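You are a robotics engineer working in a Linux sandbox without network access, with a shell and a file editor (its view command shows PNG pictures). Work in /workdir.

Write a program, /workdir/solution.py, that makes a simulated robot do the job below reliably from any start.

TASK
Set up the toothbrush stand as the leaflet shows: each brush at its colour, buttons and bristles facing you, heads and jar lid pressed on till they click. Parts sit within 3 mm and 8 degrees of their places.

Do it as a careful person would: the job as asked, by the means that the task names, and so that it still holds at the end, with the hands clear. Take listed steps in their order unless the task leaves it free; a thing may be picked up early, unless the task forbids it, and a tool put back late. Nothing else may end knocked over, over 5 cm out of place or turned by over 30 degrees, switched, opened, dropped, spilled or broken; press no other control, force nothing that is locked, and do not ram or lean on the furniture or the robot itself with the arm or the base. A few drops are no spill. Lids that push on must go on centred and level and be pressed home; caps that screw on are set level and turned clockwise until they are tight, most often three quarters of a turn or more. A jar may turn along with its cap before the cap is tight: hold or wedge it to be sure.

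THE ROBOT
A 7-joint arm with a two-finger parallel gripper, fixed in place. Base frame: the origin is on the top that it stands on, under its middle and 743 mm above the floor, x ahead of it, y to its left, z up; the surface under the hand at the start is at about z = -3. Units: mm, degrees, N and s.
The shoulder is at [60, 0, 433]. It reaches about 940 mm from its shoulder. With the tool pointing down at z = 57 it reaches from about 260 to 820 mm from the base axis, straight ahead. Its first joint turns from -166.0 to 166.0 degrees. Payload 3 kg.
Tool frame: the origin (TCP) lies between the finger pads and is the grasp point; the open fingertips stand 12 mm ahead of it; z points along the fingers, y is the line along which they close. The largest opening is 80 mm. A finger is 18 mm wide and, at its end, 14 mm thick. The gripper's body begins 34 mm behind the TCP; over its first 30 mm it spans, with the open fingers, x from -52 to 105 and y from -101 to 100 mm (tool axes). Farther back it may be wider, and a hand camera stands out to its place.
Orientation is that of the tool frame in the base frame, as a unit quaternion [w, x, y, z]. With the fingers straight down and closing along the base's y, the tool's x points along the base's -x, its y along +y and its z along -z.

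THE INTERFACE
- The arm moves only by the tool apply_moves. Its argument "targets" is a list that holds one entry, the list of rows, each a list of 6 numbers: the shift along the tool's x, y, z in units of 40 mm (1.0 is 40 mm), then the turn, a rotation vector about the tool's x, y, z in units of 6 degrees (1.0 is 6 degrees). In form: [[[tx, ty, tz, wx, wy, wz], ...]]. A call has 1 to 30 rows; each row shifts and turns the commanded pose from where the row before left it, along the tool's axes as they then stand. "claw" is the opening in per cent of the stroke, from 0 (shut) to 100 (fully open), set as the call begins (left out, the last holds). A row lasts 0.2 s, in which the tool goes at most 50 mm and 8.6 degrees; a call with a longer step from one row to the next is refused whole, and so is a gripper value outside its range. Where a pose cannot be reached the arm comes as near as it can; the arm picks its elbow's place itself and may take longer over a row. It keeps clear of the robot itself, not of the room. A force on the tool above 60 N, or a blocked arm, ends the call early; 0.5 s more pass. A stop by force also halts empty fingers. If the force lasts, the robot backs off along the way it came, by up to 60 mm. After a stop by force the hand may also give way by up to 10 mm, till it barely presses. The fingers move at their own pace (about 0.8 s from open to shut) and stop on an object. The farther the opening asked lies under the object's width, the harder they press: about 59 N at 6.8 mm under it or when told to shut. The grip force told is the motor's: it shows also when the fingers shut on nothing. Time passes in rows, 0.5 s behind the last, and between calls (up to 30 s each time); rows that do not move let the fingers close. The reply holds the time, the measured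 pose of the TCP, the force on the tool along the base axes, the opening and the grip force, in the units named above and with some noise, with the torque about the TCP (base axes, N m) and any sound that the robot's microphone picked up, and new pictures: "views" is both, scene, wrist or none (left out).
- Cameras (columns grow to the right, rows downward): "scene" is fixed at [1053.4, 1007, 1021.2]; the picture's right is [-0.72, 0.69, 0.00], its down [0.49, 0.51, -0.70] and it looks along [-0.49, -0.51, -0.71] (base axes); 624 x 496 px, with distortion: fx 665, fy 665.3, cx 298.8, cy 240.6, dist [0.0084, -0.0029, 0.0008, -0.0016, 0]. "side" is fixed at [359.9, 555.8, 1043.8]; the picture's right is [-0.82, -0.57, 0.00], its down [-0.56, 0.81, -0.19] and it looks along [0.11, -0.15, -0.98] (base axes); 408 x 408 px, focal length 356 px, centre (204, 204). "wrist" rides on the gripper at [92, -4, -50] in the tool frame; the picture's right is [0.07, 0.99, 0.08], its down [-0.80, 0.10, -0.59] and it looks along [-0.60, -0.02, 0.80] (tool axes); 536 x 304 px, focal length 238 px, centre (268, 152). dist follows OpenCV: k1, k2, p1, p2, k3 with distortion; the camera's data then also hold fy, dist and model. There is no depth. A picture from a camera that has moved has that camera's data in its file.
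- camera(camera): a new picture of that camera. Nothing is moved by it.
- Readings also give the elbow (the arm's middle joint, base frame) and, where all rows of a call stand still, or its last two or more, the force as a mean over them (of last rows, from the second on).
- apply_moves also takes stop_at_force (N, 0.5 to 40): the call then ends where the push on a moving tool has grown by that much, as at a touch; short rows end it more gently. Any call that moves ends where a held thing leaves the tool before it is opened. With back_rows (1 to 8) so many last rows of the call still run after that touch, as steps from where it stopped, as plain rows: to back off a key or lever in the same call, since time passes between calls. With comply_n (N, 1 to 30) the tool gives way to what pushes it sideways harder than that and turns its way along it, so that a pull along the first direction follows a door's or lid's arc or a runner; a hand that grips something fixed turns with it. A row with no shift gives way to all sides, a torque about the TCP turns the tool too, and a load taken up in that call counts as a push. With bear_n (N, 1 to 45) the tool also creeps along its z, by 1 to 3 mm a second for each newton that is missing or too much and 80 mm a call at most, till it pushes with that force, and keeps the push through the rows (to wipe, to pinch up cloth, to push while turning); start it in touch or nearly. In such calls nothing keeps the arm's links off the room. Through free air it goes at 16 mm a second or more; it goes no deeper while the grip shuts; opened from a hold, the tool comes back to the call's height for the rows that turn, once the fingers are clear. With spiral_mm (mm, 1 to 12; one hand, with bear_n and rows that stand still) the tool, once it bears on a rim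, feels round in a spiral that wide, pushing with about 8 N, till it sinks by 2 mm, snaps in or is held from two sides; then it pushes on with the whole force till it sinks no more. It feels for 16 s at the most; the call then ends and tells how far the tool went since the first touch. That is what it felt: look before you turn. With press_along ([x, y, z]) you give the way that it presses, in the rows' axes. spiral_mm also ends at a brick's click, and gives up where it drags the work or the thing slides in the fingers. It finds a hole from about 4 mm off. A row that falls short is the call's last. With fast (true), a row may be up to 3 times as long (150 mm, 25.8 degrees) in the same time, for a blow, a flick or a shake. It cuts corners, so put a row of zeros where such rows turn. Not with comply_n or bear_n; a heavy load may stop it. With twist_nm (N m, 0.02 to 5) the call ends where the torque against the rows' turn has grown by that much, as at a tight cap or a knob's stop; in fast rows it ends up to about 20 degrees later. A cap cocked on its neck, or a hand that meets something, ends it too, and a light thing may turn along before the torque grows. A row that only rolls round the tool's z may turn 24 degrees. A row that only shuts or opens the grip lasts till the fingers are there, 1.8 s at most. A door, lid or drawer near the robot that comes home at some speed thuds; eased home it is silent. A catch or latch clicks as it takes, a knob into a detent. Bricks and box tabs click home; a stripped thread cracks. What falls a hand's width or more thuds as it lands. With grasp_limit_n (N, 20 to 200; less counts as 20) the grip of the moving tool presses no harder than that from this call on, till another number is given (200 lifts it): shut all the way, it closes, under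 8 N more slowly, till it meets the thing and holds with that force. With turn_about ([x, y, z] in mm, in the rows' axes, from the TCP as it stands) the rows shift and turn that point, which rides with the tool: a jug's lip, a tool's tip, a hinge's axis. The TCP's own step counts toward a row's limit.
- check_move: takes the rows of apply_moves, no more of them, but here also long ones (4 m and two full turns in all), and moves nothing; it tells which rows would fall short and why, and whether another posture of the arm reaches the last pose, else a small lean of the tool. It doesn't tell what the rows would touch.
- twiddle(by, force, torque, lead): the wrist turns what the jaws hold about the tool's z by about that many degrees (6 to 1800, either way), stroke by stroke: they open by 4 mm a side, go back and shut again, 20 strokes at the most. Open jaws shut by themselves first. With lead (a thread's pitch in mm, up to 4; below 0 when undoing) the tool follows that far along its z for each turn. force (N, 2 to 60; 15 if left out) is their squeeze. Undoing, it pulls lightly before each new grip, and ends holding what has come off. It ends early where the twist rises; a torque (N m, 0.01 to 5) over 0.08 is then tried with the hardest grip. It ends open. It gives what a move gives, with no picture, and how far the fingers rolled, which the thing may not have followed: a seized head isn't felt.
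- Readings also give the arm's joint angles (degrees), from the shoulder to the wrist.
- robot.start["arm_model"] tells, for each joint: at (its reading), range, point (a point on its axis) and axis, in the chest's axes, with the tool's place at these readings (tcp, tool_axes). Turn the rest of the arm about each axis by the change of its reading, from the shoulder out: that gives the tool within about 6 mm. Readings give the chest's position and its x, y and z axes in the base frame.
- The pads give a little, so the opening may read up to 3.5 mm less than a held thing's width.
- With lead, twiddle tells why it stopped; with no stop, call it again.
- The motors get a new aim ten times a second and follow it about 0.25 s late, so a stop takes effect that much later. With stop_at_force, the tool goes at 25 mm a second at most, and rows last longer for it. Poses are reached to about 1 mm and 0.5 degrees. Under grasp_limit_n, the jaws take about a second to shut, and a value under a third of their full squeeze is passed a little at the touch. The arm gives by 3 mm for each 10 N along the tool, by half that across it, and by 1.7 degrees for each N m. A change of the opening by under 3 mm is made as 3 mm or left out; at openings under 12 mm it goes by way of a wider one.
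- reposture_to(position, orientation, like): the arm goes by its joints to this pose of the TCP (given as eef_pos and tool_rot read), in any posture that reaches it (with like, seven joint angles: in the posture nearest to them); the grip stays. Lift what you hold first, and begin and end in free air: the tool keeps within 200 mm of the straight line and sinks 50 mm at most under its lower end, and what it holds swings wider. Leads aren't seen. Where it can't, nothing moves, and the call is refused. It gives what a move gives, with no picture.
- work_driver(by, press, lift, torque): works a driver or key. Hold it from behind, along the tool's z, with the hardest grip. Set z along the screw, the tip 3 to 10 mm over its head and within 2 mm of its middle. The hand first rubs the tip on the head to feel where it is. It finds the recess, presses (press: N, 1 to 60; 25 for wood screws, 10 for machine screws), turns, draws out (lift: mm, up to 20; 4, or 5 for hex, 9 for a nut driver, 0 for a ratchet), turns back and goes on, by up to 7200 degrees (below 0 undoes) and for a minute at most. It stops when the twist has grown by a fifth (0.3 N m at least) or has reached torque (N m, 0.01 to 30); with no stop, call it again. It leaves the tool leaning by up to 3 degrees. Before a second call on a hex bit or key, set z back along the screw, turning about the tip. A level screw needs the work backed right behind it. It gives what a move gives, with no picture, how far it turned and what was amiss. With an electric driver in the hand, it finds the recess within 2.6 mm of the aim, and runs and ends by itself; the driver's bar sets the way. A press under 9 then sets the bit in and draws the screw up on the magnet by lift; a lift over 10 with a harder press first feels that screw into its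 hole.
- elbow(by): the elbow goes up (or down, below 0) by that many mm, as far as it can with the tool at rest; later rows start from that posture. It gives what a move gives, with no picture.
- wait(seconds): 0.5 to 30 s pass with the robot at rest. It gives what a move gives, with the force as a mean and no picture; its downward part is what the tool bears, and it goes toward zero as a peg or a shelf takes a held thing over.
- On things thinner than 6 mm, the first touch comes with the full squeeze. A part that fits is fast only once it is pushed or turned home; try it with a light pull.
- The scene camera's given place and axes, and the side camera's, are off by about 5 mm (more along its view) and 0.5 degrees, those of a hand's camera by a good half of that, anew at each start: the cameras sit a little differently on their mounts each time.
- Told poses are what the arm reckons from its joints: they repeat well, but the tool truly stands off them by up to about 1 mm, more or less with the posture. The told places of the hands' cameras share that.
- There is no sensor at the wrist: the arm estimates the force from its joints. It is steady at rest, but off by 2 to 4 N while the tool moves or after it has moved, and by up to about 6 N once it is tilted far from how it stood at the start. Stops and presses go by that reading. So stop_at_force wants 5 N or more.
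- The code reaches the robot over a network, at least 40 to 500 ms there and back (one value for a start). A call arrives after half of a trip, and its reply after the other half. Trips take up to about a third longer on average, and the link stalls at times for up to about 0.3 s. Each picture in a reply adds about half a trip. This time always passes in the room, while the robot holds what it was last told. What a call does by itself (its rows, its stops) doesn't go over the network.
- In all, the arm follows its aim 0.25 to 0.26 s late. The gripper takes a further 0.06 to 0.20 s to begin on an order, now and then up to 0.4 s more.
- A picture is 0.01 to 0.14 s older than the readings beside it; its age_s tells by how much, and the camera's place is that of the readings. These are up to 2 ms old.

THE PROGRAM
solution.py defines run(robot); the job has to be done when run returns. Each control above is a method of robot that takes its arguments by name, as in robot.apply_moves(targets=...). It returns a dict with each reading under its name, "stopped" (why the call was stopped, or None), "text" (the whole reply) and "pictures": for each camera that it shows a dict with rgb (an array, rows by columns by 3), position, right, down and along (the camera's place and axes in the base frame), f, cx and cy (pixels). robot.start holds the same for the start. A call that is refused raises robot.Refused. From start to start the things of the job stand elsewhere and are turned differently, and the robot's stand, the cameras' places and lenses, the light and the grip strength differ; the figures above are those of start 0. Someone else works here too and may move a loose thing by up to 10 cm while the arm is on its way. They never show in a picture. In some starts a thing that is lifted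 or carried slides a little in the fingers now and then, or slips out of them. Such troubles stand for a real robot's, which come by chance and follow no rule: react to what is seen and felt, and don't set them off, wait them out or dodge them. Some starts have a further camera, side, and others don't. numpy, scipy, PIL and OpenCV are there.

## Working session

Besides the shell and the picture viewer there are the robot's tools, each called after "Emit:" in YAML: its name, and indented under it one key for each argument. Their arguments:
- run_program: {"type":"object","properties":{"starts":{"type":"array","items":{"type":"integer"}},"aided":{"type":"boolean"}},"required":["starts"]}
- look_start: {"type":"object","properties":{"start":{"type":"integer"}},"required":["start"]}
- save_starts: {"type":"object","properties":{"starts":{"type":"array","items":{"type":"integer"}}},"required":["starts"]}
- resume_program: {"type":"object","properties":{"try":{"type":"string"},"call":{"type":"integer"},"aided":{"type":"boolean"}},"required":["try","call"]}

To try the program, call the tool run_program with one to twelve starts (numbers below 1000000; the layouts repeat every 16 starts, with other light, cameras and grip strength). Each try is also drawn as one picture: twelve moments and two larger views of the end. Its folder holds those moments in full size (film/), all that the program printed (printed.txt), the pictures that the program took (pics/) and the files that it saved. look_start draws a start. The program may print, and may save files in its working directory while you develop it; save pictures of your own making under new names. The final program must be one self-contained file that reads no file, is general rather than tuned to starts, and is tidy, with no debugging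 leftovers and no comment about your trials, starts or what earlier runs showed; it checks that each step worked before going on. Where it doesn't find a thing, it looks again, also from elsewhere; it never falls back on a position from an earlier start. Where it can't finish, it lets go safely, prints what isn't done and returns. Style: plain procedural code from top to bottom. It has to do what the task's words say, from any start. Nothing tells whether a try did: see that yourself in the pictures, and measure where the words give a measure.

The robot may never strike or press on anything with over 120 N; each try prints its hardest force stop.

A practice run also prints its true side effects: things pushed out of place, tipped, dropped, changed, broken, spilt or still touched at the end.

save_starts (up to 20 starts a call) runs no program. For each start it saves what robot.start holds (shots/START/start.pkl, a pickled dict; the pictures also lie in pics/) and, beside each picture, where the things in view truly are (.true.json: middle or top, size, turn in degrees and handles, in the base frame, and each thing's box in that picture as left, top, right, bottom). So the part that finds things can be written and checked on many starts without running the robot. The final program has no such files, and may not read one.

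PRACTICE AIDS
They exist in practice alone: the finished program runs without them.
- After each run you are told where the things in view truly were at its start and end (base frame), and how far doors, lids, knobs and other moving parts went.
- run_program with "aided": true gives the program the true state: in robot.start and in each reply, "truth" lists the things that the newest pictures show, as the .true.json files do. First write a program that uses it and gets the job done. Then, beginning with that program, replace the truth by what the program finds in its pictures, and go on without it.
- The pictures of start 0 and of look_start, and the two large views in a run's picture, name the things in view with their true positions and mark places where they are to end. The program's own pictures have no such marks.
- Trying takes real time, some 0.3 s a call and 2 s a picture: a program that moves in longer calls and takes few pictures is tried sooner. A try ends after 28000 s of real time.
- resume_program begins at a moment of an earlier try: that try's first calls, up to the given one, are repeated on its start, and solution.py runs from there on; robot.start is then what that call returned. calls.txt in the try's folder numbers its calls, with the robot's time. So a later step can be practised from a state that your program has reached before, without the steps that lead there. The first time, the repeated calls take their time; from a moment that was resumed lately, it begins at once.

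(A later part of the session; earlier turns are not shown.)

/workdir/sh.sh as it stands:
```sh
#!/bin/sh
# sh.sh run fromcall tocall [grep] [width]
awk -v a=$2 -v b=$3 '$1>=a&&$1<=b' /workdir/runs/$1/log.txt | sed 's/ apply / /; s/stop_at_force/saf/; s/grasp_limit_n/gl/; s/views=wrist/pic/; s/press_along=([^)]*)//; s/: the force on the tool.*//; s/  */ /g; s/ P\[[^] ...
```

```bash
cd /workdir && cat src/60_main* ; cat dev/hook.py dev/drops.py
```

```text
# ---------------------------------------------------------------- the job

def make_move(job):
    """Fits the next part, or moves something so that it can be fitted."""
    for part in job["parts"]:
        if part["pose"] is None:
            part["tries"] += 2
            find_again(job, part)
    part, job["waiting"] = job["waiting"] or next_part(job), None
    job["least_trust"] = STILL_THERE * max(0.85 ** part["tries"], 0.5)    # a later try follows a look from three sides
    part["tries"] += 1
    job["busy_at"] = middle_of(part)
    view = size_up(job, part)[0]
    sort, mover, hold, goal = plan(job, part)
    job["busy_at"] = middle_of(mover)
    if sort == "sweep":
        sweep(job, part, hold, goal)
        take_stock(job, carry(goal, part["middle"]))
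        return
    pick_up(job, mover, hold, view if mover is part else size_up(job, mover)[0])
    job["busy_at"], mover["placed"] = goal[:3, 3], False
    if sort == "fit":
        put_in(job, part, yaw_of(goal) - yaw_of(seat_of(job, part)))
        part["placed"] = True
        check_fit(job, part)
    else:
        job["waiting"] = None if mover is part else part
        put_down(job, goal)
        take_stock(job, goal[:3, 3])


def back_off(job):
    """Puts a held part back where it was taken, sets down whatever else is in the fingers, and lifts the hand."""
    reply = stand_still(job, 3)
    if job["held"]:
        go_straight(job, raised(job["tool"], 15), 5)
        put_down(job, job["held"]["taken_from"])
    elif reply["grip_force"] > 1 and job["gap"] > 2:
        go_straight(job, raised(job["tool"], job["table"] - job["tool"][2, 3]), 2, stop_at_force=6)
        stand_still(job, 3, claw=min(job["gap"] + 14, 80) / 0.8)
    go_straight(job, raised(job["tool"], max(job["table"] + CLEAR_HEIGHT - job["tool"][2, 3], 15)), 15)


def work(job):
    """Makes moves till a last look shows the job done. After a setback it looks at what happened and goes on."""
    troubles, upset = 0, False
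    while troubles < MOST_TROUBLES and all(part["placed"] or part["tries"] < MOST_TRIES for part in job["parts"]):
        try:
            if upset:
                back_off(job)
                take_stock(job, job["busy_at"])
                upset = False
            job["busy_at"] = middle_of(job["things"]["stand"]) + (0, 0, 50)
            if left_of_step(job):
                make_move(job)
            else:
                take_stock(job, job["busy_at"])
                if not left_of_step(job):
                    return
        except (Trouble, job["robot"].Refused) as trouble:
            print("Setback:", trouble)
            troubles, upset = troubles + 1, True


def run(robot):
    job = new_job(robot)
    try:
        survey(job)
        work(job)
        back_off(job)
    except (Trouble, robot.Refused) as trouble:
        print("Stopped:", trouble)
        job["held"] = None
        back_off(job)
    left = [part["name"] for part in job["parts"] or new_parts(job) if not part["placed"]]
    print("Not fitted: " + ", ".join(left) if left else "The stand is set up.")


# ================= dev hook
import pickle as _pk, time as _tm, traceback as _tb, copy as _cp
np.set_printoptions(precision=2,suppress=True,linewidth=220)
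_L=[]; _V=[]; _T={}; _J=[None]; _N=[0]; _D=[0]; _S=[]; _TX=[]
_TN={'rail':'white brush rail','cup':'teal rinsing cup','tube':'pink toothpaste tube','timer':'orange sand timer','jar':'white floss pick jar','lid':'bamboo jar lid','stand':'toothbrush stand'}
for _c in BRUSH_COLOURS:
    for _k in ('handle','head'): _TN[f'{_c} {_k}']=f'{_c} toothbrush {_k}'
def _f(a):
    if isinstance(a,dict): return a.get('name') or ('v%s'%a.get('n') if 'rgb' in a else 'job')
    if isinstance(a,np.ndarray) and a.shape==(4,4):
        if a[2,2]<-0.3: sw,sd=swing_and_side(a); return 'T[%.1f %.1f %.1f s%.1f l%.1f]'%(*a[:3,3],sd,np.degrees(np.linalg.norm(sw)))
        return 'P[%.1f %.1f %.1f y%.1f t%.1f]'%(*a[:3,3],yaw_of(a),tilt_of(a))
    if isinstance(a,(list,tuple)): return '('+' '.join(_f(x) for x in a[:7])+')'
    if isinstance(a,(float,np.floating)): return '%.2f'%a
    return str(a)[:60]
def _log(s): _L.append('%4d %s%s'%(_N[0],'  '*_D[0],s))
def _tr(n):
    t=_T.get(_TN.get(n)); return '' if not t else ' TRUE[%g %g %g y%g t%g]'%(*t['centre'][:2],t['foot_top_z'][0],t['yaw'],t.get('tilt',0))
def _state(job):
    s={k:_cp.deepcopy(v) for k,v in job.items() if k not in ('robot','things','hand','held','reply','parts','views','floor','inland','spots')}
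    s.update({k:job[k] for k in ('floor','inland','spots') if k in job}); s['reply']={k:v for k,v in job['reply'].items() if k not in('pictures','truth')}; _J[0]=job
    s['held']=job['held'] and job['held']['name']
    s['things']={n:{k:_cp.deepcopy(v) for k,v in t.items() if k not in (('cloud','samples','views') if n=='leaflet' else ('cloud','samples','shape','low','high','middle','views'))} for n,t in job['things'].items()}
    return s
def _wrap(name,quiet=False):
    fn=globals().get(name)
    if fn is None: return
    def w(*a,**k):
        _log(name+' '+' '.join(_f(x) for x in a[1:])+(' '+_f(a[1]['pose']) if len(a)>1 and isinstance(a[1],dict) and 'name' in a[1] else '')); at=len(_L); _D[0]+=1; t=_tm.process_time()
        if name in('pick_up','put_in','make_move','plan','take_stock','put_down'): _S.append((name,_f(a[1]) if len(a)>1 else '',_N[0],_state(a[0])))
        try: r=fn(*a,**k)
        except Exception as e: _log('!! '+repr(e)); raise
        finally: _D[0]-=1
        tail=' -> '+_f(r)+(' '+_f(a[1]['pose'])+_tr(a[1]['name']) if len(a)>1 and isinstance(a[1],dict) and 'name' in a[1] and not quiet else '')+(' %.0fs'%(_tm.process_time()-t) if _tm.process_time()-t>2 else '')
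        if at==len(_L): _L[-1]+=tail
        else: _log('/'+name+tail)
        return r
    globals()[name]=w
class _R:
    def __init__(s,r): s._r=r; s.start=r.start; s.Refused=r.Refused
    def __getattr__(s,n):
        def call(**k):
            r=getattr(s._r,n)(**k); _N[0]+=1
            for t in r.get('truth') or []: _T[t['name']]=t
            snd=[l for l in r['text'].split('\n') if any(x in l for x in ('sound','click','snap','thud','heard','spiral','felt','sank'))]
            _log('. %s n%d %s p%s F%s gap%.1f g%.0f %s %s'%(n[:5],len(k.get('targets',[[]])[0]),' '.join(f'{a}={_f(b)}' for a,b in k.items() if a!='targets'),np.array(r['eef_pos']),np.array(r['ft_force']),r['finger_gap'],r['grip_force'],(r['stopped'] or '')[:46],' '.join(snd))+(' q%s'%np.round(r['joint angles']).astype(int) if 'views' in k else ''))
            if r['stopped'] and 'as much as' not in r['stopped']: _TX.append(r['text'])
            return r
        return call
_snap=snap
def snap(job,*a,**k):
    v=_snap(job,*a,**k); v['n']=len(_V); _V.append((v,_state(job),dict(_T),_N[0])); _L[-1]+=' =v%d'%v['n']; return v
for _n in 'survey_stand survey next_part find_again plan size_up pick_up put_in fit_button put_down sweep sweep_move take_stock check_fit push_on_top aside_move back_off measure_grip lower'.split(): _wrap(_n)
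_best_fit=best_fit
def best_fit(job,thing,pose,views,*a,**k):
    r=_best_fit(job,thing,pose,views,*a,**k)
    if len(views)<3: _log('fit %s %s %s -> %s %.2f%s'%(thing['name'],_f(views),_f(pose),_f(r[0]),r[1],_tr(thing['name'])))
    return r
_search=search
def search(job,part,views,*a,**k):
    r=_search(job,part,views,*a,**k); _log('search %s %d views %s -> %s%s'%(part['name'],len(views),_f(a[1:]),_f(r),_tr(part['name']))); return r
_measure_again=measure_again
def measure_again(job,part,views):
    r=_measure_again(job,part,views)
    if len(views)>2 or r[0]<.6: _log('again %s %s -> %s%s'%(part['name'],_f(views),_f(r),_tr(part['name'])))
    return r
def _judge():
    job=_J[0]; t=_T.get(_TN['stand'])
    if not t or not job or not job['holes']: return
    def tp(n): t=_T[_TN[n]]; return frame((*t['centre'][:2],t['foot_top_z'][0]),t['yaw'])
    for n in _TN: job['things'][n]['pose']=tp(n)
    bad=[]; w=np.zeros(4)
    for p in job['parts']:
        m=inverse(seat_of(job,p))@p['pose']
        e=np.array([np.hypot(m[0,3],m[1,3]+2.2*(p['kind']=='head')),abs(m[2,3]),min(abs(wrap(yaw_of(m)-x)) for x in free_turns(p))*(len(free_turns(p))<3),_T[_TN[p['name']]].get('tilt',0)]); w=np.maximum(w,e)
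        if (e>(2.5,1.6,5,3)).any(): bad.append('%s %s'%(p['name'],e.round(1)))
    print('WORST xy,z,yaw,tilt',w.round(1),*bad)
_run=run
def run(robot):
    for t in robot.start.get('truth') or []: _T[t['name']]=t
    try: _run(_R(robot))
    except Exception: print(_tb.format_exc()[-200:]); _log(_tb.format_exc())
    open('texts.txt','w').write('\n\n'.join(_TX))
    open('log.txt','w').write('\n'.join(_L)+'\n')
    _pk.dump(dict(start=robot.start,states=_S,views=[({k:v[k] for k in ('rgb','told','on_hand','pose','tool','gap','focal','centre','n')},s,t,n) for v,s,t,n in _V]),open('rec.pkl','wb'))
    _judge()
    print('calls',_N[0],'pics',len(_V),'cpu',round(_tm.process_time()))


_follow=follow; _DR={}
def follow(job,path,**o):
    if not _DR:
        rng=np.random.default_rng(int(abs(np.sum(job['robot'].start['pictures']['scene']['position']))*10)+_SEED)
        _DR['rng']=rng
        for k in rng.choice(_KINDS,_COUNT,replace=False): _DR[k.rstrip('2')+('2' if k.rstrip('2') in _DR else '')]=rng.uniform(.15,.95)
    p=job['held']; k=p and next((k for k in (p['kind'],p['kind']+'2') if k in _DR),None)
    if k and p['tries']==1 and np.linalg.norm(path[-1][:2,3]-job['tool'][:2,3])>90 and (len(left_of_step(job))==1 or p['kind'] not in('handle','head') or _DR['rng'].random()<.4):
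        n=max(int(len(path)*_DR.pop(k))-1,1); _follow(job,path[:n],**o); print('DROP',p['name'],p['pose'][:3,3].round())
        _follow(job,[job['tool']@inverse(path[n-1])@q for q in path[n:n+2]],claw=min(100,(job['gap']+14)/.8)); stand_still(job,3)
    return _follow(job,path,**o)
_SEED=2; _COUNT=2; _KINDS='handle handle2 head head2 tube timer jar lid cup rail'.split()
```

```bash
cd /workdir && cat src/45_plan*
```

```text
# ---------------------------------------------------------------- choosing a move

# For each kind: the points (x, z) to grip it at, best first, the camera's sides, the hardest squeeze,
# and how deep it goes into its seat.
GRIPS = {
    "rail": ([(x, 16.5) for x in (0, 12, -12, 26, -26, 42, -42, 58, -58, 75, -75)], (0, 180), 200, PIN_TOP - PLATE_TOP),
    "handle": ([(0, 107), (0, 112)], ANY_SIDE, 200, RAIL_TOP),
    "head": ([(0, 57), (0, 64), (0, 72)], FOUR_SIDES, 200, SHAFT_TOP - HANDLE_TOP),
    "cup": ([(0, 58), (0, 65), (0, 72)], ANY_SIDE, 20, RING_TOP - PLATE_TOP),
    "tube": ([(0, 94)], FOUR_SIDES, 20, RING_TOP - PLATE_TOP),
    "timer": ([(0, 58), (0, 69)], ANY_SIDE, 25, RING_TOP - PLATE_TOP),
    "jar": ([(0, 28), (0, 34), (0, 40)], ANY_SIDE, 30, RING_TOP - PLATE_TOP),
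    "lid": ([(0, 19.5)], ANY_SIDE, 200, LID_PLUG),
}
# For each kind when it has fallen: the levels to grip it at, each with how far short of its axis the tool stays.
FALLEN_GRIPS = {
    "rail": [(7.5, 15)],
    "handle": list(product((70, 88, 52, 104, 32, 12), (3, 8))),
    "head": list(product((60, 66), (9, 11, 13))) + [(52, 9), (14, 8.5), (25, 9)],
    "cup": list(product((48, 60), (3, 8))),
    "tube": [(55, 7), (42, 6), (68, 8.5)],
    "timer": list(product((60, 45), (3, 8))),
    "jar": list(product((28, 20), (3, 8))),
    "lid": [(9.5, 3), (9.5, 8)],
}
LEAFLET_STEPS = (("rail",), ("handle",), ("head",), ("cup", "tube"), ("timer", "jar"), ("lid",))
NO_MOVE = (0.0, None, None)


def between_pads(part, hold):
    """Where a part begins and ends along the closing line; `hold` is the tool's pose in the part's frame."""
    x, y, z = carry(inverse(hold), part["cloud"]).T
    y = y[(np.abs(x) < 9) & (z > -10) & (z < 12)]
    return np.array([y.min(), y.max()] if len(y) else [0, 0])


def width_in(part, hold):
    return np.ptp(between_pads(part, hold))


def centred(part, hold):
    return hold @ frame((0, between_pads(part, hold).mean(), 0))


def from_above(part, holds):
    """Those holds of a part in which the fingers point down enough and close about level."""
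    upward = part["pose"][2] @ np.array(holds)
    return np.array(holds)[(upward[:, 2] < -0.35) & (np.abs(upward[:, 1]) < 0.52)]


def holds_of(job, part):
    """Groups of holds for a part as it stands or lies, each with its worth from 0 to 1."""
    if standing(part):
        points, sides = GRIPS[part["kind"]][:2]
        for lean, (rank, (x, z)) in product((0, 10, -10, 20, -20, 28, -28, 35, -35, 42, 50), enumerate(points)):
            yield (1 - abs(lean) / 80) * 0.94 ** rank, [tool_frame((x, 0, z * job["size"]), side, lean) for side in sides]
    else:
        sides = bearing(part["pose"][2]) + np.arange(0, 360, 15)
        across = from_above(part, [tool_frame((0, 0, 0), *turn) for turn in product(sides, np.arange(-135, 136, 7.5))])
        endwise = from_above(part, [frame(yaw=side, roll=90) for side in sides])
        for rank, (z, short) in enumerate(FALLEN_GRIPS[part["kind"]]):
            yield 0.9 ** rank, frame((0, 0, z * job["size"])) @ across @ frame((0, 0, -short))
        for x, short in product((0, 6, -6), (8, 10.5)) if part["kind"] in ("head", "timer") else ():
            yield 0.3 - abs(x) / 60, frame(part["middle"]) @ endwise @ frame((x, 0, -short))


def is_sound(job, part, hold):
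    """Whether the pads take hold of enough of a part, and the hand's body keeps off it."""
    return width_in(part, hold @ frame((0, 0, -3.5))) > 0.7 * width_in(part, hold) \
        and room_round(job["hand"]["shape"], hold, part["cloud"], 2) > 1.5


def ease_of(job, part, poses, holds):
    """How well the arm can hold a part, from 0 (not at all) to 1: a row for each pose, a column for each hold."""
    poses, widths = np.array(poses), np.minimum([width_in(part, hold) + LEAST_PLAY for hold in holds], 80)
    tools = (poses[:, None] @ holds).reshape(-1, 4, 4)
    likeness = np.column_stack([(tools * (50, 50, 50, 0.5)).reshape(-1, 16), np.tile(widths / 4, len(poses))])
    _, firsts, same = np.unique(np.int32(np.floor(likeness + 0.3)), axis=0, return_index=True, return_inverse=True)
    tools, poses, widths = tools[firsts], poses[firsts // len(holds)], widths[firsts % len(holds)]
    corners = np.array(list(product((-9, 9), (-14, -1, 1, 14), (12,))))
    corners = corners + np.sign(corners) * (0, 0.5, 0) * widths[:, None, None]
    fingers, body = (above_floor(job, carry_all(tools, points)).min(axis=1) for points in (corners, job["hand"]["cloud"][::3]))
    ease = np.maximum(1 - 1.7 * np.abs(tools[:, 2, 1]), 0) * (3 - tools[:, 2, 2]) / 4 * (fingers > 0.5) * (body > 2)
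    cloud, chosen = obstacles(job, [part]), ease > 0
    if chosen.any():
        angles, spare = postures(job, tools[chosen])
        spare = np.minimum(spare, postures(job, frame((0, 0, 45)) @ tools[chosen])[1])
        ease[chosen] *= np.clip((spare - 2) / 8, 0, 1) * np.clip(arm_room(job, angles, cloud) / 15 + 0.7, 0, 1)
        ease[chosen] *= np.clip(angles[:, 5] / 25, tools[chosen, 2, 2] ** 2, 1)    # a straight wrist leans poorly
    cloud = cloud[KDTree(poses[:, :3, 3]).query(cloud, distance_upper_bound=350)[0] < 350]
    for n in np.flatnonzero(ease):
        ease[n] *= max(room_round(finger_shapes(widths[n]), tools[n], cloud, min(fingers[n], 6)) - 0.5, 0) / 5.5
        ease[n] *= max(room_round(job["hand"]["shape"], tools[n], cloud, min(body[n], 12)) - 2, 0) / 10
    eyes = (tools @ job["mount"])[:, :3, 3] + (0, 0, 25)
    ease *= 1 - 0.6 * hidden(others(job, part), eyes, poses[:, :3, 3] + (0, 0, GRIPS[part["kind"]][3] + 8))
    return ease[same.ravel()].reshape(-1, len(holds))


def best_move(job, part, goals, touches=None):
    """The hold or touch that suits both a part's present pose and one of some goals: its ease, itself and the goal."""
    best = NO_MOVE
    for worth, holds in touches or holds_of(job, part):
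        holds = holds if len(goals) and worth > best[0] else []
        holds = np.array(holds if touches else [centred(part, hold) for hold in holds if is_sound(job, part, hold)])
        if len(holds):
            start = worth * ease_of(job, part, [part["pose"]], holds)[0]
            for tool in part["tried"]:    # a hold that has failed counts for less, and so do those like it
                start *= 1 - 0.7 * np.exp(-((part["pose"] @ holds - tool)[:, :3, 3] ** 2).sum(axis=1) / 12 ** 2)
                start *= 1 - 0.4 * np.exp(-((part["pose"] @ holds - tool)[:, :3, :3] ** 2).sum(axis=(1, 2)) / 0.5 ** 2)
            chosen = [n for n in np.argsort(-start, kind="stable")[:40] if start[n] > best[0]]
            if chosen:
                score = start[chosen] * ease_of(job, part, goals, holds[chosen])
                goal, n = np.unravel_index(score.argmax(), score.shape)
                best = most_trusted([best, (score.max(), holds[chosen[n]], goals[goal])])
    return best


def seat_move(job, part):
    goals = [seat_of(job, part) @ frame(yaw=turn) for turn in free_turns(part)]
    return best_move(job, part, goals) if standing(part) else NO_MOVE


def free_spots(job, part, shunned):
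    """Some bare, level places for a part, away from the `shunned` places; the handiest first."""
    spots = job["spots"]
    room = KDTree(obstacles(job, [part])[:, :2]).query(spots[:, :2])[0]
    cost = np.linalg.norm(spots - middle_of(part), axis=1) - 4 * np.minimum(room, 110)
    cost -= 3 * np.minimum(job["inland"][cells(spots)], 120)
    chosen = []
    for n in np.argsort(cost):
        if room[n] > 50 and all(np.linalg.norm(spots[n] - place) > 150 for place in shunned) \
                and all(np.linalg.norm(spots[n] - place) > 70 for place in chosen):
            chosen.append(spots[n])
    return chosen[:12]


def ease_in_place(job, part, pose):
    """How well a part could be gripped in a pose."""
    return best_move(job, dict(part, pose=pose), [pose])[0]


def aside_move(job, part, shunned=()):
    """A move that stands a part on a free spot, for a better grip or out of the way, or lays it ready to be stood up."""
    enough, cloud = 0.15 * ease_in_place(job, part, part["pose"]) ** 0.5, obstacles(job, [part])
    spots = free_spots(job, part, shunned)
    upright = [frame(yaw=yaw) for yaw in range(0, 340, 70 if standing(part) else 30)]
    lying = [frame(pitch=90) @ frame(-part["middle"], spin - bearing(part["pose"][2])) for spin in range(0, 360, 30)]

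    def suits(goal):
        points = carry(goal, part["cloud"][::7])
        return above_floor(job, points).min() > -2 and job["inland"][cells(points)].min() > 10 \
            and room_round(part["shape"], goal, cloud) > 20 \
            and (len(shunned) or not standing(part) or seat_move(job, dict(part, pose=goal))[0] > 0)

    def goals_at(places, ways):
        goals = [shifted(way, place - (0, 0, carry(way, part["cloud"])[:, 2].min())) for place, way in product(places, ways)]
        return [goal for goal in goals if suits(goal)]

    best = NO_MOVE
    for first in range(0, len(spots), 3):
        if best[0] < enough:
            best = most_trusted([best, best_move(job, part, goals_at(spots[first:first + 3], upright))])
    for spot, turn in () if standing(part) else product(spots[:8], (180, 120, -120, 60, -60, 0)):
        if best[0] < 0.3 * enough:
            ease, hold, goal = best_move(job, part, goals_at([spot], frame(yaw=outward_at(job, spot) + turn) @ lying))
            if 0.3 * ease > best[0]:
                after = best_move(job, dict(part, pose=goal, tried=[]), goals_at([spot], upright))[0]
                best = most_trusted([best, (ease * min(0.01 + 2 * after, 0.3), hold, goal)])
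    return best


def touches_of(part, way):
    """Groups of tool poses for moving a part along a way: the fingertips behind it, on its shoulder or on its top."""
    points, fingers = carry(part["pose"], part["cloud"]), surface_of(finger_shapes(LEAST_PLAY / 2), 3)[0]
    for depth, share, lean in product((9, 5, 2, 0), (0.45, 0.25, 0.7), (0, 25, -25, 45)):
        apart = points - carry(part["pose"], 2 * share * part["middle"])
        near = points[np.hypot(np.cross(apart, way)[:, 2], apart @ way * (depth == 0)) < 9]
        if len(near):
            height = near[:, 2].max() - depth
            near, tools = near[near[:, 2] > height - 0.5], []
            for tool in (tool_frame((0, 0, 0), bearing(way) + side, lean) for side in range(0, 360, 15)):
                tips = carry(tool, fingers)
                tips = tips[tips[:, 2] < tips[:, 2].min() + depth + 1]
                place = near.mean(axis=0) - tips.mean(axis=0)
                place += way * ((near @ way).min() - ((tips + place) @ way).max()) * (depth > 0)
                tools.append(shifted(tool, (*place[:2], height + 0.5 - tips[:, 2].min())))
            yield (0.3 + depth / 13) * (1 - abs(share - 0.45)) * (1 - abs(lean) / 150), inverse(part["pose"]) @ tools


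def sweep_move(job, part):
    """A move that sweeps a low, hemmed-in part along the ground to where it can be gripped, or is less crowded."""
    heights, middle, cloud = carry(part["pose"], part["cloud"])[:, 2], middle_of(part), obstacles(job, [part])
    ground = table_grid(middle, 360, 0, MAP_CELL).reshape(-1, 3)
    ground[:, 2] = job["floor"][cells(ground)]
    walls = np.clip(skyline_of(job, cloud, 12)[cells(ground)] - middle[2], 0, 100)
    cloud = np.vstack([cloud, ground])
    cloud = cloud[cloud[:, 2] > heights.min() + 4]

    def crowding(place):
        return walls @ np.exp(-((ground - place)[:, :2] ** 2).sum(axis=1) / 130 ** 2) + 1000

    goals, lengths = [], np.arange(0, 91, 6)
    for angle in bearing(part["pose"][:3, 2]) + np.arange(0, 360, 22.5) if np.ptp(heights) < 60 else ():
        shifts = np.outer(lengths, frame(yaw=angle)[:3, 0])
        room = np.array([room_round(part["shape"], shifted(part["pose"], shift), cloud, 40) for shift in shifts])
        free = np.cumprod((room > min(room[0], 1) - 3) & (job["inland"][cells(middle + shifts)] > 70))
        end = ((room + 10 + lengths / 6) * free).argmax()
        if lengths[end] > 15:
            goal = shifted(part["pose"], shifts[end])
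            gain = 0.3 * (1 - crowding(middle + shifts[end]) / crowding(middle)) + (room[end] - room[0] + 3) / 200
            goals.append((gain + ease_in_place(job, part, goal), unit(shifts[end]), goal))
    best = NO_MOVE
    for gain, way, goal in sorted(goals, key=lambda entry: -entry[0]):
        if gain > best[0]:
            ease, touch, _ = best_move(job, part, [goal], touches_of(part, way))
            best = most_trusted([best, (gain * ease ** 0.4, touch, goal)])
    return best


def left_of_step(job):
    """The parts still to be fitted in the first step that is not done."""
    for kinds in LEAFLET_STEPS:
        left = [part for part in job["parts"] if part["kind"] in kinds and not part["placed"]]
        if left:
            return left
    return []


def next_part(job):
    """The part of this step that is easiest to fit now and does not bar the way for a last one."""
    left = left_of_step(job)

    def merit(part):
        ease, pose = seat_move(job, part)[0], part["pose"]
        part["pose"] = seat_of(job, part)
        after = [seat_move(job, other)[0] for other in left if other is not part and len(left) == 2]
        part["pose"] = pose
        return (ease + 1e-4) * (min(after, default=1) + 0.01) * 0.5 ** part["tries"]

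    stand = job["things"]["stand"]
    in_the_way = [part for part in left if not standing(part) and part["tries"] < 4
                  and room_round(stand["shape"], stand["pose"], middle_of(part)[None], 100) < 100]
    return max(in_the_way or left, key=merit) if len(left) > 1 else left[0]


def blockers(job, part):
    """The fewest neighbours that have to go before a part can be held where it is; fitted ones only as a last resort."""
    fixed = [name for other in job["parts"] if other["placed"]
             for name in (other["base"], other["name"] * (other["kind"] in CLICKING))] + [part["name"]]
    near = sorted((np.hypot(*(middle_of(other) - middle_of(part))[:2]), other["name"])
                  for other in job["parts"] if other["name"] not in fixed)
    near = [name for distance, name in near[:5] if distance < 170]
    groups = [group for count in range(4) for group in combinations(near, count)]
    for group in sorted(groups, key=lambda group: sum(job["things"][name]["placed"] for name in group)):
        rest = {name: thing for name, thing in job["things"].items() if name not in group}
        if ease_in_place(dict(job, things=rest), part, part["pose"]) > 0.01:
            return [job["things"][name] for name in group]
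    return []


def plan(job, part):
    """The next move towards fitting a part: its sort, what is moved, the hold and the goal."""
    ease, hold, goal = seat_move(job, part)
    if ease:
        return "fit", part, hold, goal
    for hemmed_in in (part, dict(part, pose=seat_of(job, part), tried=[])):
        for mover in blockers(job, hemmed_in):
            ease, hold, goal = sweep_move(job, part) if mover["placed"] and hemmed_in is part else NO_MOVE
            if ease > 0.1:
                return "sweep", part, hold, goal
            ease, hold, goal = aside_move(job, mover, [middle_of(hemmed_in)])
            if ease:
                return "aside", mover, hold, goal
    sort, (ease, hold, goal) = "aside", aside_move(job, part)
    if ease < 0.02:
        swept = sweep_move(job, part)
        if swept[0] > 10 * ease:
            sort, (ease, hold, goal) = "sweep", swept
    if not ease:
        raise Trouble(f"there is no room to grip the {part['name']}")
    return sort, part, hold, goal
```

```bash
cd /workdir && for s in 71 74 61; do echo == $s; cat runs/021_start$s/printed.txt; grep -n -E "pick_up tube|put_in tube|!! " runs/021_start$s/log.txt | cut -c1-150 | head -30; done
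```

```text
== 71
Setback: the yellow handle slipped out of the fingers
Setback: the fingers met something at the green head
Setback: the fingers met something at the green head
Setback: the green head slipped out of the fingers
Setback: the tube slipped out of the fingers
Setback: there is no room to grip the tube
Setback: there is no room to grip the tube
Setback: there is no room to grip the tube
Setback: there is no room to grip the tube
Setback: there is no room to grip the tube
Setback: there is no room to grip the tube
Setback: there is no room to grip the tube
Setback: there is no room to grip the tube
Setback: there is no room to grip the tube
Setback: there is no room to grip the tube
Setback: there is no room to grip the tube
Not fitted: tube, timer, jar, lid
WORST xy,z,yaw,tilt [375.5  33.3   3.   44. ] yellow handle [7.9 1.  2.  7. ] yellow head [10.8  0.2  2.   7. ] tube [29.6  0.7  0.  44. ] timer [375.5   5.7   0.    0. ] jar [262.4   5.7   0.    0. ] lid [100.5  33.3   0.    0. ]
calls 536 pics 142 cpu 589
239:  97   !! Trouble('the yellow handle slipped out of the fingers')
610: 273   !! Trouble('the fingers met something at the green head')
645: 290   !! Trouble('the fingers met something at the green head')
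767: 355   !! Trouble('the green head slipped out of the fingers')
879: 406 pick_up tube T[-0.0 0.0 90.3 s-90.0 l10.0] v96 P[202.2 525.8 8.8 y67.0 t0.1]
896: 419 put_in tube 0.00 P[201.6 525.4 39.5 y67.0 t0.1]
898: 420   !! Trouble('the tube slipped out of the fingers')
934: 431   !! Trouble('there is no room to grip the tube')
967: 442   !! Trouble('there is no room to grip the tube')
999: 452   !! Trouble('there is no room to grip the tube')
1033: 462   !! Trouble('there is no room to grip the tube')
1068: 473   !! Trouble('there is no room to grip the tube')
1100: 483   !! Trouble('there is no room to grip the tube')
1132: 493   !! Trouble('there is no room to grip the tube')
1165: 504   !! Trouble('there is no room to grip the tube')
1197: 514   !! Trouble('there is no room to grip the tube')
1229: 524   !! Trouble('there is no room to grip the tube')
1263: 534   !! Trouble('there is no room to grip the tube')
== 74
Setback: the red handle is turned by 4 degrees
DROP yellow head [768. 139.  59.]
Setback: the yellow head slipped out of the fingers
DROP cup [722. 264. 122.]
Setback: the cup slipped out of the fingers
Setback: the tube slipped out of the fingers
Setback: there is no room to grip the tube
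Setback: there is no room to grip the tube
Setback: there is no room to grip the tube
Setback: there is no room to grip the tube
Setback: there is no room to grip the tube
Setback: there is no room to grip the tube
Setback: there is no room to grip the tube
Not fitted: tube
WORST xy,z,yaw,tilt [42.8  5.2  3.  17. ] tube [42.8  5.2  3.  17. ]
calls 595 pics 142 cpu 402
330: 136   !! Trouble('the red handle is turned by 4 degrees')
427: 180   !! Trouble('the yellow head slipped out of the fingers')
640: 283   !! Trouble('the cup slipped out of the fingers')
670: 295 pick_up tube T[-0.0 0.0 96.8 s-90.0 l28.0] v68 P[332.3 331.4 0.4 y60.6 t0.1]
689: 309 put_in tube 0.00 P[332.1 330.3 31.6 y60.6 t0.3]
935: 424 pick_up tube T[0.5 6.7 75.2 s-94.6 l52.5] v92 P[660.3 295.0 18.0 y-10.3 t37.1]
989: 453 pick_up tube T[0.0 -0.0 96.8 s90.0 l28.0] v98 P[576.7 95.1 -9.1 y-151.1 t0.4]
1007: 467 put_in tube -180.00 P[576.3 94.5 21.4 y-151.1 t0.1]
1020: 474     !! Trouble('the tube slipped out of the fingers')
1021: 474   !! Trouble('the tube slipped out of the fingers')
1119: 516   !! Trouble('there is no room to grip the tube')
1160: 530   !! Trouble('there is no room to grip the tube')
1200: 543   !! Trouble('there is no room to grip the tube')
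1239: 555   !! Trouble('there is no room to grip the tube')
1278: 567   !! Trouble('there is no room to grip the tube')
1317: 580   !! Trouble('there is no room to grip the tube')
1353: 593   !! Trouble('there is no room to grip the tube')
== 61
Setback: the rail is not where it was
Setback: the stand is not where it was
Setback: the rail slipped out of the fingers
DROP yellow head [615. 239.  96.]
Setback: the yellow head slipped out of the fingers
Setback: the arm fell short of its goal
Setback: the arm fell short of its goal
Setback: the arm fell short of its goal
Setback: the tube is not where it was
Setback: the tube slipped out of the fingers
Not fitted: tube, timer, jar, lid
WORST xy,z,yaw,tilt [407.2  34.6  52.  100. ] rail [1.6 1.7 0.  0. ] blue handle [ 0.6  0.  21.   0. ] cup [0.6 1.7 0.  0. ] tube [165.5  30.3  52.  100. ] timer [407.2   6.3   0.    0. ] jar [316.9   6.3   0.    0. ] lid [78.8 34.6  0.   0. ]
calls 794 pics 178 cpu 412
135:  58   !! Trouble('the rail is not where it was')
176:  76   !! Trouble('the stand is not where it was')
228: 102   !! Trouble('the rail slipped out of the fingers')
555: 238   !! Trouble('the yellow head slipped out of the fingers')
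604: 261   !! Trouble('the arm fell short of its goal')
666: 294   !! Trouble('the arm fell short of its goal')
731: 326   !! Trouble('the arm fell short of its goal')
990: 455 pick_up tube T[-0.0 0.0 93.8 s-90.0 l10.0] v106 P[249.7 458.2 2.9 y167.7 t0.1]
1008: 467 put_in tube 0.00 P[249.9 457.6 33.3 y167.7 t0.2]
1032: 479     !! Trouble('the tube is not where it was')
1033: 479   !! Trouble('the tube is not where it was')
1101: 505 pick_up tube P[4.4 -3.3 50.6 y-37.1 t52.5] v117 P[600.6 231.0 24.2 y76.9 t77.1]
1153: 533 pick_up tube P[-0.1 6.8 53.1 y90.5 t75.0] v123 P[720.9 316.2 11.0 y-118.0 t99.1]
1168: 543   !! Trouble('the tube slipped out of the fingers')
1267: 587 pick_up tube P[0.1 5.8 40.4 y-90.8 t75.0] v136 P[710.8 381.3 10.9 y-43.2 t99.2]
1319: 617 pick_up tube P[0.0 5.9 41.1 y-90.1 t82.5] v142 P[697.0 420.3 10.0 y-109.1 t98.6]
1372: 647 pick_up tube P[-0.0 5.9 41.1 y-89.6 t82.5] v148 P[693.3 407.7 10.3 y-115.2 t98.7]
1424: 677 pick_up tube P[-0.1 5.9 41.1 y-89.4 t82.5] v154 P[692.8 410.0 10.2 y-114.7 t98.7]
1477: 707 pick_up tube P[-0.1 5.9 41.1 y-89.1 t82.5] v160 P[696.2 413.6 10.6 y-112.3 t98.7]
1527: 734 pick_up tube P[-0.1 5.9 41.1 y-88.7 t82.5] v166 P[695.6 412.2 10.3 y-112.8 t98.6]
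1580: 764 pick_up tube P[-0.2 5.9 41.1 y-88.5 t82.5] v172 P[696.4 411.6 10.2 y-112.8 t98.6]
```

```bash
cd /workdir && ./sh.sh 021_start71 406 421 . 170; echo; ./sh.sh 021_start74 295 335 . 190
```

```text
 406 . n1 pic p[190.7 514.6 215.4] F[-0.3 -0.8 -0.1] gap79.9 g0 q[ 83 17 -7 136 -30 22 -97] =v96
 406 fit tube (v96) P[201.8 525.4 8.8 y66.8 t0.0] -> P[202.2 525.8 8.8 y67.0 t0.1] 0.62 TRUE[202 525 9 y-113 t0]
 406 again tube (v96) -> (0.58 P[202.2 525.8 8.8 y67.0 t0.1]) TRUE[202 525 9 y-113 t0]
 406 fit timer (v96) P[242.5 628.6 8.7 y-7.6 t0.0] -> P[242.1 628.5 8.7 y-7.6 t0.0] 0.83 TRUE[242 628 9 y-166 t0]
 406 fit jar (v96) P[250.8 560.0 8.7 y-0.0 t0.0] -> P[250.4 559.8 8.7 y-0.0 t0.0] 0.97 TRUE[251 560 9 y-74 t0]
 406 /size_up -> (v96 True) TRUE[202 525 9 y-113 t0]
 406 plan tube P[202.2 525.8 8.8 y67.0 t0.1] -> (fit tube T[-0.0 0.0 90.3 s-90.0 l10.0] P[503.6 290.4 14.6 y120.8 t0.0]) TRUE[202 525 9 y-113 t0]
 406 pick_up tube T[-0.0 0.0 90.3 s-90.0 l10.0] v96 P[202.2 525.8 8.8 y67.0 t0.1]
 407 . n9 claw=75.99 p[201.6 526. 142.8] F[-3.7 -1.2 0.6] gap60.9 g0 
 408 . n1 pic p[201.7 525.6 142.5] F[-3.4 -1.2 0.7] gap60.9 g0 q[ 63 30 10 127 12 23 -96] =v97
 408 fit tube (v97) P[202.2 525.8 8.8 y67.0 t0.1] -> P[201.7 525.8 8.9 y67.3 t0.1] 0.82 TRUE[202 525 9 y-113 t0]
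 408 fit tube (v96 v97) P[201.7 525.8 8.9 y67.3 t0.1] -> P[202.0 525.7 9.2 y67.2 t0.1] 0.75 TRUE[202 525 9 y-113 t0]
 409 . n2 p[203. 526.2 129.4] F[-2. -0.9 -0.2] gap60.9 g0 
 410 . n9 saf=7 p[201.5 524.9 99. ] F[-0.8 -2.4 -0.7] gap60.9 g0 
 411 . n3 claw=72.12 gl=20 p[201.4 524.9 99.1] F[-0.9 -0.5 -0.5] gap58.0 g0 
 412 . n3 claw=68.12 gl=20 p[201.5 524.9 99. ] F[-1.6 -0.5 -1.2] gap54.9 g0 
 413 . n3 claw=64.12 gl=20 p[201.5 524.9 99. ] F[-1.7 -0.5 -1.2] gap51.0 g0 
 414 . n3 claw=60.12 gl=20 p[201.5 524.8 98.9] F[-1.7 -0.5 -1.1] gap47.9 g0 
 415 . n3 claw=56.12 gl=20 p[201.5 524.8 98.9] F[-1.7 -0.5 -1.2] gap44.9 g0 
 416 . n3 claw=52.12 gl=20 p[201.8 525.4 99.1] F[-1.8 -1.4 0.8] gap41.9 g0 
 417 . n3 claw=48.12 gl=20 p[201.8 525.4 99.1] F[-1.8 -1.5 1.2] gap37.8 g2 
 418 . n3 claw=44.12 gl=20 p[201.9 525.5 99.5] F[-1.7 -1.3 1.4] gap30.7 g13 stopped in row 3: the held thing left the tool 
 419 . n5 p[201.6 525.4 129.8] F[-1.4 1.1 -0.6] gap35.3 g1 
 419 /pick_up -> None TRUE[202 525 28 y-113 t0]
 419 put_in tube 0.00 P[201.6 525.4 39.5 y67.0 t0.1]
 420 . n18 p[503.3 290.5 140.1] F[-1.2 1.8 -1.8] gap35.1 g0 
 420 !! Trouble('the tube slipped out of the fingers')
 420 back_off 
 421 . n3 p[503.2 290.7 140. ] F[-1.3 1.8 -1.9] gap35.1 g1 

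 295 . n1 pic p[324.9 305.1 204.1] F[ 0. -0.4 -1.8] gap80.1 g0 q[ 54 4 1 157 52 11 92] =v68
 295 fit tube (v68) P[332.3 330.4 0.4 y60.9 t0.0] -> P[332.3 331.4 0.4 y60.6 t0.1] 0.51 TRUE[333 331 1 y61 t0]
 295 again tube (v68) -> (0.47 P[332.3 331.4 0.4 y60.6 t0.1]) TRUE[333 331 1 y61 t0]
 295 fit jar (v68) P[338.7 387.8 0.8 y-0.0 t0.0] -> P[338.6 387.9 0.8 y-0.0 t0.0] 1.00 TRUE[339 388 1 y-97 t0]
 295 /size_up -> (v68 True) TRUE[333 331 1 y61 t0]
 295 plan tube P[332.3 331.4 0.4 y60.6 t0.1] -> (fit tube T[-0.0 0.0 96.8 s-90.0 l28.0] P[657.2 290.0 7.5 y158.2 t0.0]) TRUE[333 331 1 y61 t0]
 295 pick_up tube T[-0.0 0.0 96.8 s-90.0 l28.0] v68 P[332.3 331.4 0.4 y60.6 t0.1]
 296 . n30 claw=79.84 p[332.2 329.8 155. ] F[-2.2 1.3 -0.4] gap64.9 g0 
 297 . n2 claw=79.84 p[333.1 331.7 141.4] F[-1.2 -0.5 0.5] gap64.9 g0 
 298 . n1 pic p[332.7 331.4 141.9] F[-1.4 -0.4 0.5] gap64.9 g0 q[ 23 22 20 141 37 32 -142] =v69
 298 fit tube (v69) P[332.3 331.4 0.4 y60.6 t0.1] -> P[332.2 330.3 0.5 y57.0 t0.1] 0.54 TRUE[333 331 1 y61 t0]
 298 again tube (v69) -> (0.57 P[332.2 330.3 0.5 y57.0 t0.1]) TRUE[333 331 1 y61 t0]
 298 fit tube (v68 v69) P[332.2 330.3 0.5 y57.0 t0.1] -> P[332.4 330.2 1.2 y60.0 t0.3] 0.60 TRUE[333 331 1 y61 t0]
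 299 . n2 p[333.3 330.9 128.7] F[-1.7 -0.7 1. ] gap64.9 g0 
 300 . n9 saf=7 p[332.6 330.3 98. ] F[0.2 0.7 1.2] gap64.9 g0 
 301 . n3 claw=77.12 gl=20 p[332.6 330.2 98.1] F[0.2 0.6 1. ] gap62.1 g0 
 302 . n3 claw=73.12 gl=20 p[332.6 330.2 98.1] F[0.1 0.7 1.1] gap58.0 g0 
 303 . n3 claw=69.12 gl=20 p[332.6 330.3 98. ] F[0.1 0.7 1. ] gap55.1 g0 
 304 . n3 claw=65.12 gl=20 p[332.6 330.3 98. ] F[0.1 0.7 1.1] gap52.0 g0 
 305 . n3 claw=61.12 gl=20 p[332.6 330.3 98. ] F[0. 0.7 1.1] gap49.0 g0 
 306 . n3 claw=57.12 gl=20 p[332.6 330.3 97.9] F[0.1 0.7 0.9] gap46.1 g0 
 307 . n3 claw=53.12 gl=20 p[332.6 330.3 98. ] F[0.1 0.9 1.3] gap42.3 g2 
 308 . n3 claw=49.12 gl=20 p[332.7 330.3 98. ] F[0.2 0.8 1.4] gap40.3 g6 
 309 . n5 p[332.4 330.4 128.4] F[-1. -0.3 -1.4] gap40.3 g6 
 309 /pick_up -> None TRUE[332 331 31 y61 t0]
 309 put_in tube 0.00 P[332.1 330.3 31.6 y60.6 t0.3]
 310 . n26 p[657. 290.3 140.6] F[-2.1 -0.6 -1. ] gap40.3 g6 
 311 . n1 pic p[656.8 290.8 140.8] F[-2.1 -0.7 -0.9] gap40.3 g7 q[ 25 57 8 72 -25 77 -206] =v70
 311 measure_grip v70
 311 fit tube (v70) P[657.1 290.7 44.0 y158.5 t0.2] -> P[654.8 285.9 44.0 y158.5 t0.8] 0.66 TRUE[657 291 44 y159 t0]
 311 /measure_grip -> None
 311 fit stand (v70) P[622.1 268.9 -9.3 y158.2 t0.0] -> P[621.7 268.3 -9.1 y158.3 t0.0] 0.65 TRUE[622 269 -8 y158 t0]
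 311 lower P[656.7 289.4 7.7 y158.3 t0.0] 10.71
 312 . n2 p[658. 293.7 140.5] F[-2.2 -0.7 -0.1] gap40.3 g6 
 313 . n9 saf=6 p[658.9 292.7 118.8] F[-1.9 -0.1 0.2] gap40.3 g6 
 314 . n2 saf=6 p[657.5 293.5 118.3] F[-2. -0.3 -0.2] gap40.3 g6 
 315 . n2 saf=6 p[658.2 292.8 117.8] F[-2.5 -0.2 0.2] gap40.3 g6 
 316 . n11 saf=6 p[658.6 293.1 117.3] F[-2.5 -0.6 -0.7] gap40.1 g6 stopped in row 5
 316 /lower -> 12.67
 317 . n4 p[657.8 292.9 132.2] F[-1.1 -0.4 -0.4] gap40.1 g6 
 317 lower P[660.7 289.4 7.7 y158.3 t0.0] 10.71
 318 . n2 p[661.6 292.8 131.6] F[-1.8 0. -0.7] gap40.1 g6 
 319 . n5 saf=6 p[662.8 292.7 121.7] F[-2. 0.2 0.6] gap40.1 g6 
 320 . n2 saf=6 p[662.1 294. 119.7] F[-1.2 0.2 -0.1] gap40.1 g5 
 321 . n2 saf=6 p[661.2 292.6 120. ] F[-1.4 0. -0.6] gap40.1 g6 
 322 . n11 saf=6 p[663.2 293.5 106.7] F[-1. -0.5 2. ] gap39.6 g2 
 322 /lower -> 0.11
 323 . n4 p[662.8 293.3 121.2] F[-2.6 -0.8 -1.6] gap39.8 g2 
 324 . n1 pic p[662.7 293.3 120.9] F[-2.6 -0.9 -1.7] gap39.8 g2 q[ 24 61 9 69 -25 76 -206] =v71
 324 measure_grip v71
 324 fit tube (v71) P[661.5 289.5 22.0 y158.0 t0.1] -> P[661.5 288.7 22.0 y158.0 t0.2] 0.38 TRUE[664 294 35 y155 t1]
 324 /measure_grip -> None
 324 fit stand (v71) P[621.7 268.3 -9.1 y158.3 t0.0] -> P[621.4 268.5 -9.1 y158.1 t0.0] 0.63 TRUE[622 269 -8 y158 t0]
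 324 lower P[656.5 289.6 7.7 y158.1 t0.0] 10.71
 325 . n2 p[658.1 292.8 121.6] F[-1.3 -0.3 -1.1] gap39.8 g2 
 326 . n2 saf=6 p[657.6 293.9 120.4] F[-1.6 -0.4 -1.3] gap39.8 g3 
 327 . n2 saf=6 p[657.9 292.6 120.3] F[-1.6 -0.6 -1.4] gap39.8 g3 
 328 . n2 saf=6 p[657.9 293.6 120. ] F[-1.4 -1. -1.6] gap39.8 g2 
 329 . n11 saf=6 p[658.5 293.7 105.9] F[-1.3 -1. 2.3] gap39.8 g2 
 329 /lower -> -0.65
 330 . n3 claw=71.33 p[658.3 293.7 105.1] F[-1.5 -0.6 0.5] gap56.8 g0 
 331 . n5 p[658.2 293.7 148.7] F[-2.1 -0.2 -0.1] gap56.8 g0 
 331 /put_in -> None TRUE[646 265 5 y169 t37] 2s
 331 check_fit tube P[656.5 289.6 7.7 y158.1 t0.0]
 331 size_up tube P[656.5 289.6 7.7 y158.1 t0.0]
 332 . n7  p[633.1 313.9 209.9] F[-0.9 -1. -0.5] gap79.7 g0 
 333 . n1 pic p[633.1 314.2 209.8] F[-1.1 -0.9 -0.4] gap79.7 g0 q[ 22 33 8 109 -24 32 -177] =v72
 333 fit cup (v72) P[721.4 263.6 8.7 y158.3 t0.5] -> P[721.8 263.5 8.7 y158.3 t0.5] 0.83 TRUE[722 265 9 y37 t0]
 333 fit tube (v72) P[656.5 289.6 7.7 y158.1 t0.0] -> P[658.7 292.7 7.7 y158.2 t0.0] 0.40 TRUE[646 265 5 y169 t37]
 333 again tube (v72) -> (0.35 P[658.7 292.7 7.7 y158.2 t0.0]) TRUE[646 265 5 y169 t37]
 333 /size_up -> (v72 True) TRUE[646 265 5 y169 t37]
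 333 /check_fit -> None TRUE[646 265 5 y169 t37]
 333 next_part -> cup
 333 size_up cup P[721.4 263.6 8.7 y158.3 t0.5]
 334 . n6  p[721.2 274.3 196.1] F[-2. 0.6 0.5] gap79.7 g0 
 335 . n1 pic p[720.8 274.1 196.9] F[-1.8 0.7 0.2] gap79.7 g0 q[ 10 46 16 88 -14 46 -196] =v73
 335 fit cup (v73) P[721.4 263.6 8.7 y158.3 t0.5] -> P[721.6 264.1 8.7 y158.3 t0.5] 0.80 TRUE[722 265 9 y37 t0]
 335 /size_up -> (v73 True) TRUE[722 265 9 y37 t0]
 335 plan cup P[721.6 264.1 8.7 y158.3 t0.5] -> (fit cup T[0.0 0.0 66.9 s-130.0 l10.0] P[721.4 263.6 7.7 y158.1 t0.0]) TRUE[722 265 9 y37 t0]
 335 pick_up cup T[0.0 0.0 66.9 s-130.0 l10.0] v73 P[721.6 264.1 8.7 y158.3 t0.5]
```

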